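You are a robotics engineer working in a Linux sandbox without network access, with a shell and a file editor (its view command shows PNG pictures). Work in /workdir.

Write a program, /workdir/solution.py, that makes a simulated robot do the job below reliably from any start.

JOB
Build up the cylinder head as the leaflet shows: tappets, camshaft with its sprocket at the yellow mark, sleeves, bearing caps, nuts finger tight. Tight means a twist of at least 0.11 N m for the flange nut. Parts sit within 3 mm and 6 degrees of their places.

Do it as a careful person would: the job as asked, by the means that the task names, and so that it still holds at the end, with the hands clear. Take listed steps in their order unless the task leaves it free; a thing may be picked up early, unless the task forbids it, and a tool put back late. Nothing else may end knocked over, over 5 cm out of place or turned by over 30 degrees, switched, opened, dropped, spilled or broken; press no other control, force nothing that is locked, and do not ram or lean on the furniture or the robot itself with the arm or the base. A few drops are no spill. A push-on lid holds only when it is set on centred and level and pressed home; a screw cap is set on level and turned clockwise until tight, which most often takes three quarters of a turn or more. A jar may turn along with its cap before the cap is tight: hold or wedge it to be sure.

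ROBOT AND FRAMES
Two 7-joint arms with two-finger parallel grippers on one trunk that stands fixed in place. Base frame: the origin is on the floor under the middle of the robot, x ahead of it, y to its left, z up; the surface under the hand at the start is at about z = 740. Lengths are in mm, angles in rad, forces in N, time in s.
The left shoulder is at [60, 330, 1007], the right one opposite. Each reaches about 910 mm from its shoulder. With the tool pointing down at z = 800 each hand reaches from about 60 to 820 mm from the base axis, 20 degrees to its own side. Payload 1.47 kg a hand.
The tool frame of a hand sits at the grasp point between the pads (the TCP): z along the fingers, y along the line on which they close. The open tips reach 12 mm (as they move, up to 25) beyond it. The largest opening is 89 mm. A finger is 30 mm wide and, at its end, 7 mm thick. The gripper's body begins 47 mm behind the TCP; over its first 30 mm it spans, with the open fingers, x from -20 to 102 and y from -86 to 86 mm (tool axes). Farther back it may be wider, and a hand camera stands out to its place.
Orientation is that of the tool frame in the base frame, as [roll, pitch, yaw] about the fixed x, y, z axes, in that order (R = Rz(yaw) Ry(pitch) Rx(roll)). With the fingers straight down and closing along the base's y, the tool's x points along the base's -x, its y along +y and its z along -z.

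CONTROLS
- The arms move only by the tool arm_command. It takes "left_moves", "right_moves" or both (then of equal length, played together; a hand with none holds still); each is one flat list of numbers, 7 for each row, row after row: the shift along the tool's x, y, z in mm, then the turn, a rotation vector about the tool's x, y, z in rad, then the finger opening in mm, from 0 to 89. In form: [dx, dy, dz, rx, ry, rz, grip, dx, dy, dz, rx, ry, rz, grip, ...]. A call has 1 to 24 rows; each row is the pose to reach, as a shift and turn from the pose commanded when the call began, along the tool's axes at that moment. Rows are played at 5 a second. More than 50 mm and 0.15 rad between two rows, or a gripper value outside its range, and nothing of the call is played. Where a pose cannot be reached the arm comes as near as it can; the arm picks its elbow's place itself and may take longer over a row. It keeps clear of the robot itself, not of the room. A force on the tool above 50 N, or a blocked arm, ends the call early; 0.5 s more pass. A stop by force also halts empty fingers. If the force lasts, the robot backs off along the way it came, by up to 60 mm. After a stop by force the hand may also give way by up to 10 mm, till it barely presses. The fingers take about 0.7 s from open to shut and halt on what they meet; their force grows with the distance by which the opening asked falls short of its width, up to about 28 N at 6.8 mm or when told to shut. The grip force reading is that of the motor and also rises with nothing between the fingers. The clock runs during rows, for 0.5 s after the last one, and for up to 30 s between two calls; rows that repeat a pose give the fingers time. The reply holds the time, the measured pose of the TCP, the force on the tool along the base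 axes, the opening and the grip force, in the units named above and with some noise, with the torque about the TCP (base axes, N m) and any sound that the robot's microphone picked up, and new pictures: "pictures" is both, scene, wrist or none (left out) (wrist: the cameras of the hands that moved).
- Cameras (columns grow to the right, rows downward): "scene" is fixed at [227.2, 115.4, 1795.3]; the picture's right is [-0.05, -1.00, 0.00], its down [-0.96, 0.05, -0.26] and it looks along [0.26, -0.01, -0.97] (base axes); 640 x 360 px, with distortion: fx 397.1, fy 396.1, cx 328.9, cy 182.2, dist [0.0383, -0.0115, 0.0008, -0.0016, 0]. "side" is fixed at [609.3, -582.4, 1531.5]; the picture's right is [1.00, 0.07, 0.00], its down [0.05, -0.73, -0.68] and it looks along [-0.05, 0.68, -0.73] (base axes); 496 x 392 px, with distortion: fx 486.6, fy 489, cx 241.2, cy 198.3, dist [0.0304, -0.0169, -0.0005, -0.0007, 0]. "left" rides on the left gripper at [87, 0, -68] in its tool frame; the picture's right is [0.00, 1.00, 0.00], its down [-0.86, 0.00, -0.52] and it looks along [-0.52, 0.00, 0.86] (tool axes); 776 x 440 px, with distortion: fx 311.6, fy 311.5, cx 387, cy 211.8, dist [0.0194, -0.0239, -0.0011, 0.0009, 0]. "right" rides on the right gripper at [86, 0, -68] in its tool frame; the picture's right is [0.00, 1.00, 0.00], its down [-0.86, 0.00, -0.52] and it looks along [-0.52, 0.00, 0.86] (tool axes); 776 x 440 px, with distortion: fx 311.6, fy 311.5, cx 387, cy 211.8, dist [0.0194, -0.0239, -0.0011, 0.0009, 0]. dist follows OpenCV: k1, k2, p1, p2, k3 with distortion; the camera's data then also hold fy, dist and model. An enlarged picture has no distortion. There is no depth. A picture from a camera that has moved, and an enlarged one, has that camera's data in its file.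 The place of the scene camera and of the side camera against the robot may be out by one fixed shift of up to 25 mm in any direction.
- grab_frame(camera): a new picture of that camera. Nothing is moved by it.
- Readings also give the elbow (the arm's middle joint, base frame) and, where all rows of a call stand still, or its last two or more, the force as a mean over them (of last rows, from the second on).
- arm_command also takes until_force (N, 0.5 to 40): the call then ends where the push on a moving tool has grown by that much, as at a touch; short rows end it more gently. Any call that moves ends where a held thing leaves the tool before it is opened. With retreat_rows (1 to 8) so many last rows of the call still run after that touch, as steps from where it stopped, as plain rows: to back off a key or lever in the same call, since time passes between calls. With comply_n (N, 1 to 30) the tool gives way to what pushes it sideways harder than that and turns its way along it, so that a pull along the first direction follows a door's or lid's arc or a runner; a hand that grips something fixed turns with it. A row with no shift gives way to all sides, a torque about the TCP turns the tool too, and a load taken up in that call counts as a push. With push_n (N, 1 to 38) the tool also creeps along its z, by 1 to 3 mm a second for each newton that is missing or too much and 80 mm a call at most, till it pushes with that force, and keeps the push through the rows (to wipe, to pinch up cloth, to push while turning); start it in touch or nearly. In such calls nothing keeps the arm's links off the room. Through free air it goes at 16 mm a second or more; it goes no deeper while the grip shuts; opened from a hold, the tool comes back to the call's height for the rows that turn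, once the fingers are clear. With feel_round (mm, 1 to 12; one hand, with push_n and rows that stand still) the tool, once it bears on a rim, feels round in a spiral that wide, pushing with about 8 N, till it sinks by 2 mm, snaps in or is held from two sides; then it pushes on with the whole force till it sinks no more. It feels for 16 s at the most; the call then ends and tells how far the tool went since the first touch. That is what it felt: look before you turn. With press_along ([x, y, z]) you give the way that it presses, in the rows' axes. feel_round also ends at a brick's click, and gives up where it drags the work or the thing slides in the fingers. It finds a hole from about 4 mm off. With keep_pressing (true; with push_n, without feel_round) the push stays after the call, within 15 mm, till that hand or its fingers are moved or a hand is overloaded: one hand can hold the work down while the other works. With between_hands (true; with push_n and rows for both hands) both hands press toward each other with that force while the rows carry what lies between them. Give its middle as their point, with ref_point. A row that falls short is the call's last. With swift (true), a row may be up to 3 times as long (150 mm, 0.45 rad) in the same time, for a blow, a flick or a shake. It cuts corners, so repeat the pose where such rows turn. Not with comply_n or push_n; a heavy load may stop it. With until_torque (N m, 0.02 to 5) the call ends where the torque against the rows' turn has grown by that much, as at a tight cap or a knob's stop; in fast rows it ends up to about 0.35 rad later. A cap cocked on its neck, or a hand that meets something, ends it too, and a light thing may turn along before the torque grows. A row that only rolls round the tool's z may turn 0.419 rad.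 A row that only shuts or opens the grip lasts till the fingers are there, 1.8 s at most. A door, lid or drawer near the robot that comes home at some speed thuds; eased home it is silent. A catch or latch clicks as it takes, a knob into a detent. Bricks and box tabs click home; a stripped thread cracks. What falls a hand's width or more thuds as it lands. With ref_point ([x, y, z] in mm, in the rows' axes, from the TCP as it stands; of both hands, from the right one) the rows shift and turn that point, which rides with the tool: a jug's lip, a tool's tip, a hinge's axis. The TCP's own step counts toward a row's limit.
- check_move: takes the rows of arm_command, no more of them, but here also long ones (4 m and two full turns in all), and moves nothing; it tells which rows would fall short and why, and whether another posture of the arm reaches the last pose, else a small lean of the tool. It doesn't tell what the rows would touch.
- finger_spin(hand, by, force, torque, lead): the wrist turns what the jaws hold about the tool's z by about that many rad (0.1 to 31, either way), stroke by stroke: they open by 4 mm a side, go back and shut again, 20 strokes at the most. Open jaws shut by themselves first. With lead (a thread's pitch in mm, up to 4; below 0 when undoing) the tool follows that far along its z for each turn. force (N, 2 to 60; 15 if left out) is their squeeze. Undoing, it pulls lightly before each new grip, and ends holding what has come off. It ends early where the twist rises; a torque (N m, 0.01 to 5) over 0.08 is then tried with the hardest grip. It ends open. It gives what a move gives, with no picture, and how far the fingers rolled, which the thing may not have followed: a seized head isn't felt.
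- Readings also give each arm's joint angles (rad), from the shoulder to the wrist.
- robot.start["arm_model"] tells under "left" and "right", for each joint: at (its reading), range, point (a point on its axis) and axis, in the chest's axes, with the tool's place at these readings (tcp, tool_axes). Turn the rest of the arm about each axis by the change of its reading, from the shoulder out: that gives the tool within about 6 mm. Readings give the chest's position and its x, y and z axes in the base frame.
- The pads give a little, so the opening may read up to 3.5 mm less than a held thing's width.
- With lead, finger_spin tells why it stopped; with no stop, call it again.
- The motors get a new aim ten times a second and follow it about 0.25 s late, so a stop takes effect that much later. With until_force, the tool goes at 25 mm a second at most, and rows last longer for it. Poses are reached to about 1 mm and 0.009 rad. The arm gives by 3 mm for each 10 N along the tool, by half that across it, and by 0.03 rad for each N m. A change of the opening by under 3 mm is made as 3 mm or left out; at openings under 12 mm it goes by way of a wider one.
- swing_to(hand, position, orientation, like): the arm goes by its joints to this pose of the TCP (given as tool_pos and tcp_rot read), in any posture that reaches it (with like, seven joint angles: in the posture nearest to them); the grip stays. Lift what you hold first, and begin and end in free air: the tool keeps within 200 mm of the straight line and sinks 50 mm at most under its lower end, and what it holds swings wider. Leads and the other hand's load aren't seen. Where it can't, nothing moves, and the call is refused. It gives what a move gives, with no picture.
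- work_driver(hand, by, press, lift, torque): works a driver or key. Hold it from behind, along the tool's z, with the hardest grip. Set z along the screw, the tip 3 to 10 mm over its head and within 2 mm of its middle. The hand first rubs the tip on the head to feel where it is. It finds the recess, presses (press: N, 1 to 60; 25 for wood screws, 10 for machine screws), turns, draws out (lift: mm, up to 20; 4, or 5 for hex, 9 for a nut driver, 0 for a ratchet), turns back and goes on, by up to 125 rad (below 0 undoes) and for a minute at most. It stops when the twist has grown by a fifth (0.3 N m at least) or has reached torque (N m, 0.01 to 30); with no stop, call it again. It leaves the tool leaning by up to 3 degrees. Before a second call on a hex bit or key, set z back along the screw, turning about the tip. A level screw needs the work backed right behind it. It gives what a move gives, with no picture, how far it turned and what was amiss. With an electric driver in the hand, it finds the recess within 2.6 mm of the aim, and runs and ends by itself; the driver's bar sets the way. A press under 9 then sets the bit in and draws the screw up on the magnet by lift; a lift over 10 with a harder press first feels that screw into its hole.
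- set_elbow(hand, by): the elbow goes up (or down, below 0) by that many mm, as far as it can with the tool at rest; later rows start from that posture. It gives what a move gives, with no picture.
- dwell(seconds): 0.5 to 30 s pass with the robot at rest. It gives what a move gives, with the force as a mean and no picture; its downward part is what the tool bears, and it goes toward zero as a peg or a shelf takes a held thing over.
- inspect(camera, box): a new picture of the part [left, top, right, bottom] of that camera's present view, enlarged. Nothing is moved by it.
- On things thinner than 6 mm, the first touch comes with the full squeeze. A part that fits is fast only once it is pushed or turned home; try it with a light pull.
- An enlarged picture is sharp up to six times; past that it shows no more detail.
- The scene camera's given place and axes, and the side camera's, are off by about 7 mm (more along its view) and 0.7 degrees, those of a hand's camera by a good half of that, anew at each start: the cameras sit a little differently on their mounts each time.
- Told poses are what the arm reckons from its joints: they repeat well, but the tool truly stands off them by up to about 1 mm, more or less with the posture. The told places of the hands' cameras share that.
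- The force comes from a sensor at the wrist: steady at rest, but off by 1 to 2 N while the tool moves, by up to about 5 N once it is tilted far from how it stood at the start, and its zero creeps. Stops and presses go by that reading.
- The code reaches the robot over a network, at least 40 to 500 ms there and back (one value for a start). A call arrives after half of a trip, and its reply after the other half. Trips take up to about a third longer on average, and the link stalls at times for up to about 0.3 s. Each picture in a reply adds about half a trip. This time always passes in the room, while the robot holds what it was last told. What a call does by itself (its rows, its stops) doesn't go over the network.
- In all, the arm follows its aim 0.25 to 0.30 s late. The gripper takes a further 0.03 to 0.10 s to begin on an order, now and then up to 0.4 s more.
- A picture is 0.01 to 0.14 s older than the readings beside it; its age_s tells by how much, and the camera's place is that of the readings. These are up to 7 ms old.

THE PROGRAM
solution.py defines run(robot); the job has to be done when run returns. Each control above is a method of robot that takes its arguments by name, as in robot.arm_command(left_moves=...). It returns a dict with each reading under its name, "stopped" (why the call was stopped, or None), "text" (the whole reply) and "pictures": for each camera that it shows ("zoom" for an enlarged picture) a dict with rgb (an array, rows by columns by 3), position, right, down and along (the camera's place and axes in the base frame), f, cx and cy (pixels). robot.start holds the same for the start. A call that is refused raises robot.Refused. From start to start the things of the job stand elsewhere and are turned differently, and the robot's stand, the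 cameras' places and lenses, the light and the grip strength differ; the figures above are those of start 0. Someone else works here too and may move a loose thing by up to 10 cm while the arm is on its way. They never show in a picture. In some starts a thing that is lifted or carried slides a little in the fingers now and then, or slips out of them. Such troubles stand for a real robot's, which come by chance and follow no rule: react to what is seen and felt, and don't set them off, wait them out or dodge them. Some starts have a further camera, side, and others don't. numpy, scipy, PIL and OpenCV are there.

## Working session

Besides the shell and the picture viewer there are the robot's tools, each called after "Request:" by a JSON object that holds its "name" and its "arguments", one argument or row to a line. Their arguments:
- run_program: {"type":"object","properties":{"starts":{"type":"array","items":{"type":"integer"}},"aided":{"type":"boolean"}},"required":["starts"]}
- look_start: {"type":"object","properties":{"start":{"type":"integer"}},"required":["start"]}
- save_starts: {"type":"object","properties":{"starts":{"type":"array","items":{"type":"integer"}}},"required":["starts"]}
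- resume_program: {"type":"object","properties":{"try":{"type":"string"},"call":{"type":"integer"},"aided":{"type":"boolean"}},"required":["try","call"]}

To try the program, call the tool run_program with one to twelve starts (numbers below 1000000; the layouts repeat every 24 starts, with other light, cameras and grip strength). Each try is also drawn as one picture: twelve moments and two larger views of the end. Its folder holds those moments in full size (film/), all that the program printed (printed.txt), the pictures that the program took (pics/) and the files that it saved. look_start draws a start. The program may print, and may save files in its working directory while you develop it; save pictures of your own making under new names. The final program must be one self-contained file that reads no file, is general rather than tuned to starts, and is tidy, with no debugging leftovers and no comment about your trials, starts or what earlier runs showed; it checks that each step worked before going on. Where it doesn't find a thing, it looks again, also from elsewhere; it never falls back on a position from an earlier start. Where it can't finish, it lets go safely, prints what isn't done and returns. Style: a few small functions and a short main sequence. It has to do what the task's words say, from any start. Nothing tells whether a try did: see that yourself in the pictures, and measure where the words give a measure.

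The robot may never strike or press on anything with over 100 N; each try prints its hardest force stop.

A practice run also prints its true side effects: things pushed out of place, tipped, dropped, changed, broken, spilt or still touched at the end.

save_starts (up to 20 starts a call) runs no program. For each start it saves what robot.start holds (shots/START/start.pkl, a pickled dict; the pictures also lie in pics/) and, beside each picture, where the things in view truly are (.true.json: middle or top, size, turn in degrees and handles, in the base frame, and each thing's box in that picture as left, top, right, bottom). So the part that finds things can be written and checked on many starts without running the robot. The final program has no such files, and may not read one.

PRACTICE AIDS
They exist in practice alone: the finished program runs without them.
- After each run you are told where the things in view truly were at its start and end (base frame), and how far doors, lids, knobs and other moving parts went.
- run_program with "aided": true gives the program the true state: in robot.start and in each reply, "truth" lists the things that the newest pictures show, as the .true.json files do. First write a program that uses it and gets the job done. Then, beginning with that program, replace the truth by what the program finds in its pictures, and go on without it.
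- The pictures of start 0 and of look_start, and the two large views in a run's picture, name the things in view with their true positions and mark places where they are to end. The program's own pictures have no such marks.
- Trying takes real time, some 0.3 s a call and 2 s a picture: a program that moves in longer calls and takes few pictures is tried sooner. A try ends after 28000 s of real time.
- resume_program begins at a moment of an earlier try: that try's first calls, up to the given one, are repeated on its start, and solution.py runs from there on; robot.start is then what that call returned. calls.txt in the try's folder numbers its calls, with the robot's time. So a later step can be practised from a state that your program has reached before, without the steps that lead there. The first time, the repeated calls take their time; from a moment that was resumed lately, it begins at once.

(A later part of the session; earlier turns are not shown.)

```bash
cd /workdir && wc -l src/* && cat build.sh && cat dbuild.py
```

```text
  315 src/a_geometry.py
  132 src/b_vision.py
  202 src/c_hand.py
  241 src/d_parts.py
   16 src/dbg_gather.py
   22 src/dbg_survey.py
  246 src/e_plan.py
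  263 src/f_work.py
   36 src/g_main.py
  111 src/zdebug.txt
 1584 total
#!/bin/sh
# ./build.sh [debug files...]
cd /workdir && cat src/[a-z]_*.py "$@" > solution.py && python3 -m py_compile solution.py && wc -l solution.py
#!/usr/bin/env python3
# dbuild.py [stop=N] [resume=run/cpNN.pkl] [extra=file]
import sys,glob,base64,pickle,py_compile
o=dict(a.split('=') for a in sys.argv[1:])
s=''.join(open(f).read() for f in sorted(glob.glob('/workdir/src/[a-z]_*.py')))
r=''
if 'resume' in o:b=open(o['resume'],'rb').read();r=base64.b64encode(b).decode();print('resume at call',pickle.loads(b)['call'])
s+=f"\nDROPS=[{o.get('drops','')}]\nSTOP={o.get('stop',99)}\nRESUME={r!r}\n"+open('/workdir/src/zdebug.txt').read()
if 'extra' in o:s+=open(o['extra']).read()
open('/workdir/solution.py','w').write(s);py_compile.compile('/workdir/solution.py',doraise=True)
```

```bash
cd /workdir && cat src/f_work.py
```

```text
# ---------------------------------------------------------------- picking and placing

PINCHED = np.array([2, 1, 0.1, 0.005, 0.03, 0.01])    # how far a part can be from where the fingers took it, in tool axes
SLID = np.array([6, 1, 6, 0.005, 0.15, 0.01])         # the same once it has slid between the pads
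ON_BENCH = np.array([2, 2, 1, 0.001, 0.001, 0.004])   # how far the head can be from where an arm reckons it
SEATED = np.array([0.25, 0.25, 5, 0.01, 0.01, 0.02])


def look_at(hand, shape, pose):
    size = norm(np.ptp(shape.edges[:, :3], axis=0))
    return hand.look(shape.middle(pose), min(250, 40 + 1.5 * size))


def holds(plan):
    return plan.hand.grip < plan.grasp.width and -4 < plan.hand.gap - plan.grasp.width < 1.5


def see_loose(cell, plan):
    """The part's exact pose, seen from just above it. One that was seen from two sides after a fall may be hidden now."""
    hand, part, known = plan.hand, plan.part, list(cell.loose)
    take_stock(hand, cell, Overhead(hand.look(), part.middle, 120))
    if cell.loose != known:
        raise Trouble("a part has been moved")
    cell.loose.remove(part)
    view = look_at(hand, part.shape, plan.start)
    pose, score = locate(view, part.shape, plan.start, 8, blockers=within(120, part.middle, cell.solids()))[0]
    if score > 0.38 and norm(to_twist(inv(plan.start) @ pose)[3:]) < 0.3:
        return pose
    if part in cell.found:
        raise Trouble(f"the {part.shape.name} is no longer where it was")
    return plan.start


def pick(cell, plan):
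    """Take the part and lift it."""
    hand, grasp, name = plan.hand, plan.grasp, plan.part.shape.name
    hand.grip = grasp.width + 11
    hand.travel(raised(plan.start @ grasp.pose, 40))
    plan.start = see_loose(cell, plan)
    hand.settle(raised(plan.start @ grasp.pose, 25))
    if hand.feel(plan.start @ grasp.pose):
        raise Trouble(f"the fingers met something above the {name}")
    hand.set_grip(grasp.width - 13)
    if not holds(plan):
        raise Trouble(f"the fingers missed the {name}")
    plan.held = inv(hand.pose) @ plan.start
    hand.move(raised(hand.aim, 20), step=7.0)


def carry(cell, plan, pose):
    """Bring the held part to this pose, keeping it low where the arm can."""
    hand, goal = plan.hand, pose @ inv(plan.held)
    way = plan_way(cell, plan, goal)
    if all(hand.comfort(step) > -2 for step in way):
        hand.move(*way, goal, step=20.0)
    else:
        hand.travel(goal, 20.0)


def see_held(plan):
    """Measure how the part sits in the fingers now."""
    hand, shape = plan.hand, plan.part.shape
    view = look_at(hand, shape, hand.pose @ plan.held)
    guess, pads = hand.pose @ plan.held, hand.pose @ frame(z=20)
    still, still_score = refine(view, shape, guess, PINCHED, 1.5, axes=pads)
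    slid, slid_score = refine(view, shape, refine(view, shape, guess, SLID, 4.0, axes=pads)[0], SLID, 1.0, axes=pads)
    pose, score = (slid, slid_score) if slid_score > still_score + 0.1 and apart(slid, still) > 1.5 else (still, still_score)
    if score < 0.38 or not holds(plan):
        raise Trouble(f"the {shape.name} is not in the fingers as it was taken")
    plan.held = inv(hand.pose) @ pose


def see_head(cell, hand, view, blockers):
    """The head's pose in this picture, which takes out the arm's and the camera's own errors."""
    pose, score = refine(view, HEAD, hand.head, ON_BENCH, 2.0, cell.built(hand.head) + blockers)
    return pose if score > 0.4 else hand.head


def lower(plan, home):
    """Lower the part onto its seat until it may be let go; tells whether it went that far."""
    hand, release = plan.hand, home[2, 3] + plan.drop
    if hand.feel(raised(home, plan.drop)) and hand.pose[2, 3] > release + 1.5 and holds(plan):
        hand.feel_round()
    DEBUG("home", (hand.pose - home)[:3, 3], "tool axes", to_twist(inv(home) @ hand.pose)[:3])
    if hand.pose[2, 3] < release - 1.5:
        hand.move(raised(hand.aim, release - hand.aim[2, 3]), step=5.0)
    return hand.pose[2, 3] < release + 1.5


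def insert(cell, plan):
    """Line the part up over its seat and bring it on."""
    hand, shape = plan.hand, plan.part.shape
    seat, entry = inv(cell.head) @ plan.goal, HANDLING[shape].entry
    carry(cell, plan, raised(hand.head @ seat, entry + 10))
    for _ in range(3):
        see_held(plan)
        head = see_head(cell, hand, hand.look(apply(plan.goal, [0, 0, entry]), 220), shape.placed(hand.pose @ plan.held))
        home = head @ seat @ inv(plan.held)
        hand.settle(raised(home, entry + 3))
        if start_thread(hand, home, plan.held) if shape is NUT else lower(plan, home):
            return
        hand.move(raised(hand.aim, home[2, 3] + entry + 10 - hand.aim[2, 3]), raised(home, entry + 10), step=7.0)
    raise Trouble(f"the {shape.name} does not go onto its seat")


def let_go(plan):
    plan.hand.set_grip(plan.grasp.width + 7)
    plan.hand.move(raised(plan.hand.aim, 45), step=10.0)


def set_down(cell, plan):
    """Put the part down at its goal on the bench if it is still held, and open the fingers."""
    hand, place = plan.hand, plan.goal
    try:
        if plan.held is not None and holds(plan):
            carry(cell, plan, raised(place, 25))
            hand.feel(raised(place, -8) @ inv(plan.held), 3.0, 1.5)
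    except Trouble:
        if holds(plan):
            raise
    let_go(plan)


def see_seated(cell, hand, seat):
    """How far the part is seen to stand above its seat; infinite if it is not there."""
    view = hand.look(apply(hand.head @ seat.pose, [0, 0, seat.shape.face]), 250 if seat.shape is CAMSHAFT else 150)
    head = see_head(cell, hand, view, seat.shape.placed(hand.head @ seat.pose))
    blockers = HEAD.placed(head) + cell.built(head)
    fits = [refine(view, seat.shape, raised(head @ seat.pose, by), SEATED, 1.5, blockers) for by in (0, 4, 8, 14)]
    pose, score = max(fits, key=lambda fit: fit[1])
    return (pose - head @ seat.pose)[2, 3] if score > 0.4 else np.inf


def press_home(cell, seat):
    """Press on the part with the finger tips. Gives how far it is then felt or seen to stand above its seat."""
    hand, grasp = plan_press(cell, seat)
    cell.clear_for(hand).grip = 2 * grasp.width
    hand.travel(raised(hand.head @ grasp.pose, 35))
    view = hand.look(apply(hand.head @ seat.pose, [0, 0, 0]), 220)
    tool = see_head(cell, hand, view, seat.shape.placed(hand.head @ seat.pose)) @ grasp.pose
    hand.settle(raised(tool, 25))
    hand.feel(raised(tool, 9))
    hand.set_grip(grasp.width)
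    hand.feel(raised(tool, -1))
    for force in 22, 28, 33, 38:
        hand.bear_down(force, tool[2, 3] - 3)
        felt = (hand.pose - tool)[2, 3]
        if felt < 0.8 or hand.gap > grasp.width + 1.7:
            break
    DEBUG("PRESSED", felt.round(1), hand.side, np.degrees(angles_of(tool)).round())
    hand.play(line(hand.aim, hand.pose, 6.0))
    hand.set_grip(2 * grasp.width)
    hand.move(raised(hand.aim, 40), step=10.0)
    return max(felt, see_seated(cell, hand, seat))


# ---------------------------------------------------------------- turning a nut

PITCH = 1.25
TIGHT = 0.12   # N m beyond what the free thread takes


class Turning:
    """A hand on a nut that is on its stud. Angles count clockwise from where a stroke begins."""

    def __init__(self, hand, held, angle=0.0):
        nut = hand.aim @ held
        self.hand, self.angle, self.nut = hand, angle, frame(*nut[:3, 3], heading(nut) + angle)
        self.grasp = inv(self.nut @ frame(yaw=-angle)) @ hand.aim

    def path(self, angle, push=0.0):
        angles = np.linspace(self.angle, angle, 2 + int(abs(angle - self.angle) / 0.135))[1:]
        return [raised(self.nut, -push - PITCH * a / (2 * np.pi)) @ frame(yaw=-a) @ self.grasp for a in angles]

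    def turn(self, by, push=0.0, **options):
        """Turn on, at most to the end of the stroke; tells whether that was stopped."""
        if self.angle > STROKE - 0.03:
            self.grip_anew()
        stopped = self.hand.play(self.path(min(STROKE, self.angle + by), push), **options)
        self.angle = -heading(inv(self.nut) @ self.hand.aim @ inv(self.grasp))
        DEBUG("turn", "a %.1f" % np.degrees(self.angle), (self.hand.pose @ inv(self.grasp))[:3, 3], self.nut[:3, 3], "tw %.2f" % self.twist(), self.hand.reading("wrist_force"), self.hand.gap, self.hand.reading("finger_force"), stopped)
        return stopped

    def grip_anew(self):
        """Open, go back by one flat and shut again; the side load tells where the stud really is."""
        self.nut = frame(*0.1 * self.hand.reading("wrist_force")[:2], -PITCH / 6) @ self.nut
        back = self.path(0.0)
        stopped = self.hand.play([self.hand.aim] + back + back[-1:] * 2, [22.0] * (len(back) + 2) + [0.0])
        self.angle = 0.0
        if stopped or not 10 < self.hand.gap < 15.5:
            raise Trouble("the fingers lost the nut")

    def twist(self):
        """The torque on the tool about the stud."""
        lever = (self.hand.pose - self.nut)[:3, 3] / 1000
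        return self.hand.reading("torque")[2] + np.cross(lever, self.hand.reading("wrist_force"))[2]


def start_thread(hand, home, held):
    """Set the nut on its stud and turn it by one flat; tells whether it then holds against a light pull."""
    if not hand.feel(raised(home, 4), 4.0, 1.5):
        return False
    Turning(hand, held).turn(STROKE, push=3.0)
    resting = raised(hand.aim, 3)
    hand.play([resting] * 2)
    load = hand.reading("wrist_force")[2]
    hand.play([raised(resting, 4)] * 3)
    load -= hand.reading("wrist_force")[2]
    DEBUG("pull", load, (hand.pose - resting)[:3, 3])
    if load > 2:
        hand.play([resting] * 2)
    return load > 2


def screw_down(hand, held):
    """Run the started nut down and tighten it; tells whether the twist was reached."""
    turning, free = Turning(hand, held, STROKE), []
    for stroke in range(55):
        snug = turning.turn(STROKE, until_torque=0.15)
        free.append((turning.twist(), hand.gap))
        twist, gap = np.median(free, axis=0)
        if snug or turning.twist() > twist + 0.08:
            twists = []
            for _ in range(5):
                turning.turn(np.radians(4))
                twists.append(turning.twist() - twist)
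            DEBUG("TIGHT?", stroke, np.array(twists), "free", twist, gap, hand.gap)
            if np.mean(twists[2:]) > TIGHT or hand.gap > gap + 0.9:
                return np.mean(twists[2:]) > 0.09
    return False


# ---------------------------------------------------------------- one part from the bench to its seat

def fetch(cell, seat):
    """Bring a part onto the seat, still held; after a step that failed, look about and begin again."""
    for _ in range(14):
        plan = choose(cell, seat)
        cell.clear_for(plan.hand).park()
        try:
            pick(cell, plan)
            if not plan.on_bench:
                insert(cell, plan)
                return plan
        except Trouble:
            plan.goal = plan.start
        set_down(cell, plan)
        search_for(cell, plan.part.shape, [plan.part.shape.middle(plan.goal)])
    raise Trouble(f"no {seat.shape.name} could be brought onto its seat")


def mount(cell, seat):
    plan = fetch(cell, seat)
    tight = seat.shape is not NUT or screw_down(plan.hand, plan.held)
    let_go(plan)
    height = np.inf if seat.shape is SLEEVE else see_seated(cell, plan.hand, seat)
    for _ in range(2):
        if abs(height) > 1.8 and HANDLING[seat.shape].presses:
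            height = press_home(cell, seat)
    if abs(height) > 3 or not tight:
        raise Trouble(f"the {seat.shape.name} is not {'home' if tight else 'tight'}")
    cell.mounted.append(seat)
```

```bash
cd /workdir && cat src/a_geometry.py
```

```text
"""Build up the cylinder head: tappets, camshaft, sleeves, bearing caps, nuts.

Poses are 4x4 matrices in the base frame, lengths mm, angles rad. The head's own
frame has x towards the yellow mark, y towards the leaflet and z up from the bench.
"""
import itertools
from dataclasses import dataclass, field, replace
from functools import lru_cache

import cv2
import numpy as np
from numpy.linalg import inv, norm
from scipy.ndimage import find_objects, label, map_coordinates, maximum_filter
from scipy.optimize import least_squares
from scipy.spatial.transform import Rotation

BENCH = 740.0
QUARTER = np.pi / 2
ALL_ROUND = np.radians(np.arange(0, 360, 10))


class Trouble(Exception):
    """A step did not work."""


# ---------------------------------------------------------------- geometry

def frame(x=0.0, y=0.0, z=0.0, yaw=0.0, pitch=0.0, roll=0.0):
    (sr, sp, sy), (cr, cp, cy) = np.sin([roll, pitch, yaw]), np.cos([roll, pitch, yaw])
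    return np.array([[cy * cp, cy * sp * sr - sy * cr, cy * sp * cr + sy * sr, x],
                     [sy * cp, sy * sp * sr + cy * cr, sy * sp * cr - cy * sr, y],
                     [-sp, cp * sr, cp * cr, z], [0, 0, 0, 1]])


def from_twist(twist):
    """The pose for a shift and a rotation vector."""
    pose = frame(*twist[:3])
    pose[:3, :3] = Rotation.from_rotvec(twist[3:]).as_matrix()
    return pose


def to_twist(pose):
    return np.r_[pose[:3, 3], Rotation.from_matrix(pose[:3, :3]).as_rotvec()]


def apply(pose, points):
    return np.asarray(points, float) @ pose[:3, :3].T + pose[:3, 3]


def raised(pose, by):
    return frame(z=by) @ pose


def spun(pose, turn, about=None):
    """The pose turned about the upright through a point, or through its own origin."""
    pivot = frame(*(pose[:3, 3] if about is None else about))
    return pivot @ frame(yaw=turn) @ inv(pivot) @ pose


def heading(pose):
    return np.arctan2(pose[1, 0], pose[0, 0])


def apart(a, b):
    return norm(a[:3, 3] - b[:3, 3])


def unit(vectors):
    return vectors / (norm(vectors, axis=-1, keepdims=True) + 1e-9)


def outline(corners, spacing):
    """Points along a closed polygon, each followed by the direction of its side."""
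    rows = []
    for a, b in zip(corners, np.roll(corners, -1, axis=0)):
        count = int(np.ceil(norm(b - a) / spacing - 1e-6))
        rows += [np.r_[a + (b - a) * (k + 0.5) / count, unit(b - a)] for k in range(count)]
    return np.array(rows)


def ring(radius, z, x=0.0, y=0.0, sides=32, spacing=9.0):
    angles = np.arange(sides) * 2 * np.pi / sides
    return outline(np.c_[x + radius * np.cos(angles), y + radius * np.sin(angles), np.full(sides, z)], spacing)


@dataclass
class Solid:
    """A box about the origin of `pose` whose four edges along z are rounded."""
    pose: np.ndarray
    half: tuple
    radius: float = 0.0

    def moved(self, pose):
        return Solid(pose @ self.pose, self.half, self.radius)

    def rim(self, z, spacing):
        corners = []
        for k, signs in enumerate([(1, 1), (-1, 1), (-1, -1), (1, -1)]):
            centre = (np.array(self.half[:2]) - self.radius) * signs
            for angle in np.linspace(k, k + 1, 9) * QUARTER:
                corners.append([*(centre + self.radius * np.array([np.cos(angle), np.sin(angle)])), z])
        rows = outline(np.array(corners), spacing)
        return np.c_[apply(self.pose, rows[:, :3]), rows[:, 3:] @ self.pose[:3, :3].T]

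    def flanks(self, eye, spacing):
        """The two lines that bound a cylinder as seen from `eye`."""
        x, y, _ = apply(inv(self.pose), eye)
        spread = np.arccos(min(1.0, self.radius / (np.hypot(x, y) + 1e-9)))
        heights = np.arange(spacing / 2 - self.half[2], self.half[2], spacing)
        points = [[self.radius * np.cos(a), self.radius * np.sin(a), z]
                  for a in np.arctan2(y, x) + np.array([-spread, spread]) for z in heights]
        return np.c_[apply(self.pose, points), np.tile(self.pose[:3, 2], (len(points), 1))]

    def skin(self, spacing):
        axes = [np.linspace(-h, h, 1 + int(np.ceil(2 * h / spacing))) for h in self.half]
        points = np.array(list(itertools.product(*axes)))
        return apply(self.pose, points[(np.abs(points) >= np.array(self.half) - 1e-6).any(1)])


def block(x0, x1, y0, y1, z0, z1, radius=0.0):
    half = abs(x1 - x0) / 2, abs(y1 - y0) / 2, abs(z1 - z0) / 2
    return Solid(frame((x0 + x1) / 2, (y0 + y1) / 2, (z0 + z1) / 2), half, radius)


def post(radius, z0, z1, x=0.0, y=0.0):
    return Solid(frame(x, y, (z0 + z1) / 2), (radius, radius, (z1 - z0) / 2), radius)


def rod(radius, x0, x1, y=0.0, z=0.0):
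    return Solid(frame((x0 + x1) / 2, y, z, pitch=QUARTER), (radius, radius, (x1 - x0) / 2), radius)


def distance_to(solids):
    """A function that gives each point's distance from the nearest solid, negative inside."""
    poses = np.array([inv(s.pose) for s in solids])
    halves = np.array([s.half for s in solids])[:, :, None]
    radii = np.array([s.radius for s in solids])[:, None]

    def distance(points):
        x, y, z = (np.abs(poses[:, :3, :3] @ points.T + poses[:, :3, 3:]) - halves).transpose(1, 0, 2)
        return corner(corner(x + radii, y + radii) - radii, z).min(0)

    def corner(a, b):
        return np.hypot(np.maximum(a, 0), np.maximum(b, 0)) + np.minimum(np.maximum(a, b), 0)

    return distance


def within(reach, point, solids):
    """The solids that come this near to the point, and the bench."""
    return [solid for solid in solids if distance_to([solid])(point[None])[0] < reach] + [post(3000, 0, BENCH)]


@dataclass(eq=False)
class Shape:
    """What a part looks like: its body, its sharp edges, the height of its main face and the turns that change its look."""
    name: str
    solids: list
    edges: np.ndarray
    face: float
    cylinders: list = field(default_factory=list)
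    turns: tuple = (0.0,)

    def middle(self, pose):
        return apply(pose, [0, 0, self.face / 2])

    def laid(self, pose, place):
        """The pose, shifted so that the part rests on the place."""
        return frame(*place - np.r_[self.middle(pose)[:2], apply(pose, self.edges[:, :3])[:, 2].min()]) @ pose

    def placed(self, pose):
        return [solid.moved(pose) for solid in self.solids]

    def visible(self, pose, eye, blockers=()):
        """The edge points that can be seen and told apart from `eye`, and the edges' directions there."""
        local_eye = apply(inv(pose), eye)
        rows = np.vstack([self.edges] + [c.flanks(local_eye, 1.5) for c in self.cylinders])
        points, directions = apply(pose, rows[:, :3]), rows[:, 3:] @ pose[:3, :3].T
        distance = distance_to(self.placed(pose) + list(blockers))
        rays, length = unit(eye - points), norm(eye - points, axis=1) - 30
        travelled, clear = np.full(len(points), 1.0), np.ones(len(points), bool)
        for step in range(16):
            going = clear & (travelled < length)
            room = distance(points[going] + rays[going] * travelled[going, None])
            clear[going] = room > -0.25
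            travelled[going] += np.maximum(room, 1.0 + step / 2)
        _, distinct = np.unique(np.round(rays[clear] * length.mean()), axis=0, return_index=True)
        return points[clear][distinct], directions[clear][distinct]


# ---------------------------------------------------------------- the parts

BORES = {-119: 14.0, -81: 16.5, -19: 16.5, 19: 14.0, 81: 14.0, 119: 16.5}   # x: tappet radius
TOWERS = (-50, 50)
STUD_Y = 26
BORE_RIM, TOWER_TOP, STUD_TOP = 76.0, 109.7, 139.0


def head_shape():
    solids = [block(-171, 171, -72, 72, 0, 6), block(-148, 148, -57.5, 57.5, 6, 58)]
    edges = [block(-148, 148, -57.5, 57.5, 58, 66).rim(4, 3.0)]
    for side in (-1, 1):
        solids += [block(-148, 148, 51.5 * side, 57.5 * side, 50, 66), block(142 * side, 148 * side, -57.5, 57.5, 50, 66)]
    for x, radius in BORES.items():
        solids.append(post(radius + 3.5, 50, BORE_RIM, x))
        edges += [ring(radius + 3.5, BORE_RIM, x), ring(radius + 1.25, BORE_RIM, x)]
    for x in TOWERS:
        tower = block(x - 9.75, x + 9.75, -35.75, 35.75, 50, TOWER_TOP, 9.75)
        top = tower.rim(tower.half[2], 2.0)
        solids.append(tower)
        edges += [top[np.abs(top[:, 1]) > 14], ring(6.65, TOWER_TOP, x, -STUD_Y)]
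        for y in (-STUD_Y, STUD_Y):
            solids += [post(4, TOWER_TOP, STUD_TOP - 2, x, y), post(3, STUD_TOP - 2, STUD_TOP, x, y)]
            edges.append(ring(3, STUD_TOP, x, y))
    return Shape("head", solids, np.vstack(edges), BORE_RIM)


def tappet_shape(name, radius):
    """Closed at the top and hollow from below."""
    body = post(radius, 0, 28)
    edges = [ring(radius - 0.2, 27.6, sides=64), ring(radius, 1), ring(radius - 0.9, 0), ring(radius - 2, 0, sides=64)]
    return Shape(name, [body], np.vstack(edges), 28, [body])


def sleeve_shape():
    body = post(6, 0, 16)
    return Shape("sleeve", [body], np.vstack([ring(r, z) for r in (4.3, 6) for z in (0, 16)]), 16, [body])


def cap_shape():
    """The arrow and the wide hole are at -y, as on the head."""
    body = block(-9.85, 9.85, -35.85, 35.85, 0, 20, 9.85)
    arrow = outline(np.array([[0, -8.5, 20.3], [6, 3.5, 20.3], [-6, 3.5, 20.3]]), 1.5)
    foot = body.rim(-10, 4.0)
    edges = [body.rim(10, 2.0), foot[np.abs(foot[:, 1]) > 14], arrow]
    edges += [ring(radius, z, y=y) for radius, y in ((6.7, -STUD_Y), (4.75, STUD_Y)) for z in (0, 20)]
    notches = rod(12, -9.85, 9.85, z=-0.6)
    edges += [rim[rim[:, 2] > 0] for rim in (notches.rim(-9.85, 2.0), notches.rim(9.85, 2.0))]
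    ends = [post(9.85, 0, 20, y=y) for y in (-STUD_Y, STUD_Y)]
    return Shape("bearing cap", [body], np.vstack(edges), 20, ends, np.radians(np.arange(0, 360, 6)))


def nut_shape():
    """Two flats face along y."""
    edges = [ring(7.5, 11.5, sides=6, spacing=0.8), ring(4.3, 11.5), ring(9, 2), ring(9, 0), ring(4.3, 0)]
    return Shape("nut", [post(9, 0, 2), post(6.9, 2, 11.5)], np.vstack(edges), 11.5, turns=np.radians([0, 15, 30, 45]))


def lobe_outline(x, angle):
    """A base circle and a smaller nose circle, `angle` from +y towards +z, joined by their tangents."""
    normals = np.array([[0, np.cos(a), np.sin(a)] for a in np.arange(40) * np.pi / 20])
    nose = 12 * np.array([0, np.cos(angle), np.sin(angle)])
    return outline(np.where((normals @ nose + 7 > 13)[:, None], nose + 7 * normals, 13 * normals) + [x, 0, 0], 2.5)


def camshaft_shape():
    """The axis is x, with the origin midway between the journals and the sprocket at +x."""
    cylinders = [rod(10.3, -135, 155)] + [rod(12, x - 11, x + 11) for x in TOWERS]
    solids = cylinders + [rod(15.5, 36, 39), rod(15.5, 61, 64), rod(25, 155, 162)]
    edges = [s.rim(end * s.half[2], 9.0) for s in solids for end in (-1, 1)]
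    for x, angle in zip(BORES, np.radians([266, 26, 146, 26, 146, 266])):
        solids = solids + [rod(13, x - 6, x + 6), rod(7, x - 6, x + 6, 12 * np.cos(angle), 12 * np.sin(angle))]
        edges += [lobe_outline(x - 6, angle), lobe_outline(x + 6, angle)]
    return Shape("camshaft", solids, np.vstack(edges), 0, cylinders, np.radians(np.arange(0, 360, 3)))


HEAD, CAMSHAFT, SLEEVE, CAP, NUT = head_shape(), camshaft_shape(), sleeve_shape(), cap_shape(), nut_shape()
SMALL_TAPPET, LARGE_TAPPET = tappet_shape("small tappet", 14.0), tappet_shape("large tappet", 16.5)


@dataclass(eq=False)
class Part:
    shape: Shape
    pose: np.ndarray

    @property
    def solids(self):
        return self.shape.placed(self.pose)

    @property
    def middle(self):
        return self.shape.middle(self.pose)

    @property
    def upright(self):
        return self.pose[2, 2] > 0.9


SEATS = [   # in the head's frame and in the leaflet's order; of the tappets, the cramped ones come first
    *(Part(SMALL_TAPPET if BORES[x] < 15 else LARGE_TAPPET, frame(x, 0, 61)) for x in (19, -19, 81, -81, -119, 119)),
    Part(CAMSHAFT, frame(0, 0, 110)),
    *(Part(SLEEVE, frame(x, -STUD_Y, 105)) for x in TOWERS),
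    *(Part(CAP, frame(x, 0, 111)) for x in TOWERS),
    *(Part(NUT, frame(x, y, 131)) for y in (STUD_Y, -STUD_Y) for x in TOWERS),
]


def tip_length(gap):
    """How far the finger tips stand out beyond the TCP; they swing on 55 mm links."""
    return np.sqrt(55 ** 2 - (gap / 2 - 9) ** 2) - 30


def finger_solids(gap):
    tip, solids = tip_length(gap), []
    for side in (-1, 1):
        for width, thickness, near, far in (15, 7, 0, 45), (8, 13, 11, 30), (14, 20, 27, 60), (8, 31, 38, 60):
            solids.append(block(-width, width, side * gap / 2, side * (gap / 2 + thickness), tip - far, tip - near))
    return solids


def body_solids(gap):
    """The finger links, the gripper's housing with the box on its back, and the camera."""
    links = 52 + 0.45 * gap
    return [block(-8, 8, -links, links, -80, -32), block(-22, 28, -52, 52, -85, -47), block(-37, 38, -52, 52, -200, -85),
            block(-56, -28, -17, 17, -125, -86), block(70, 110, -25, 25, -110, -55)]
```

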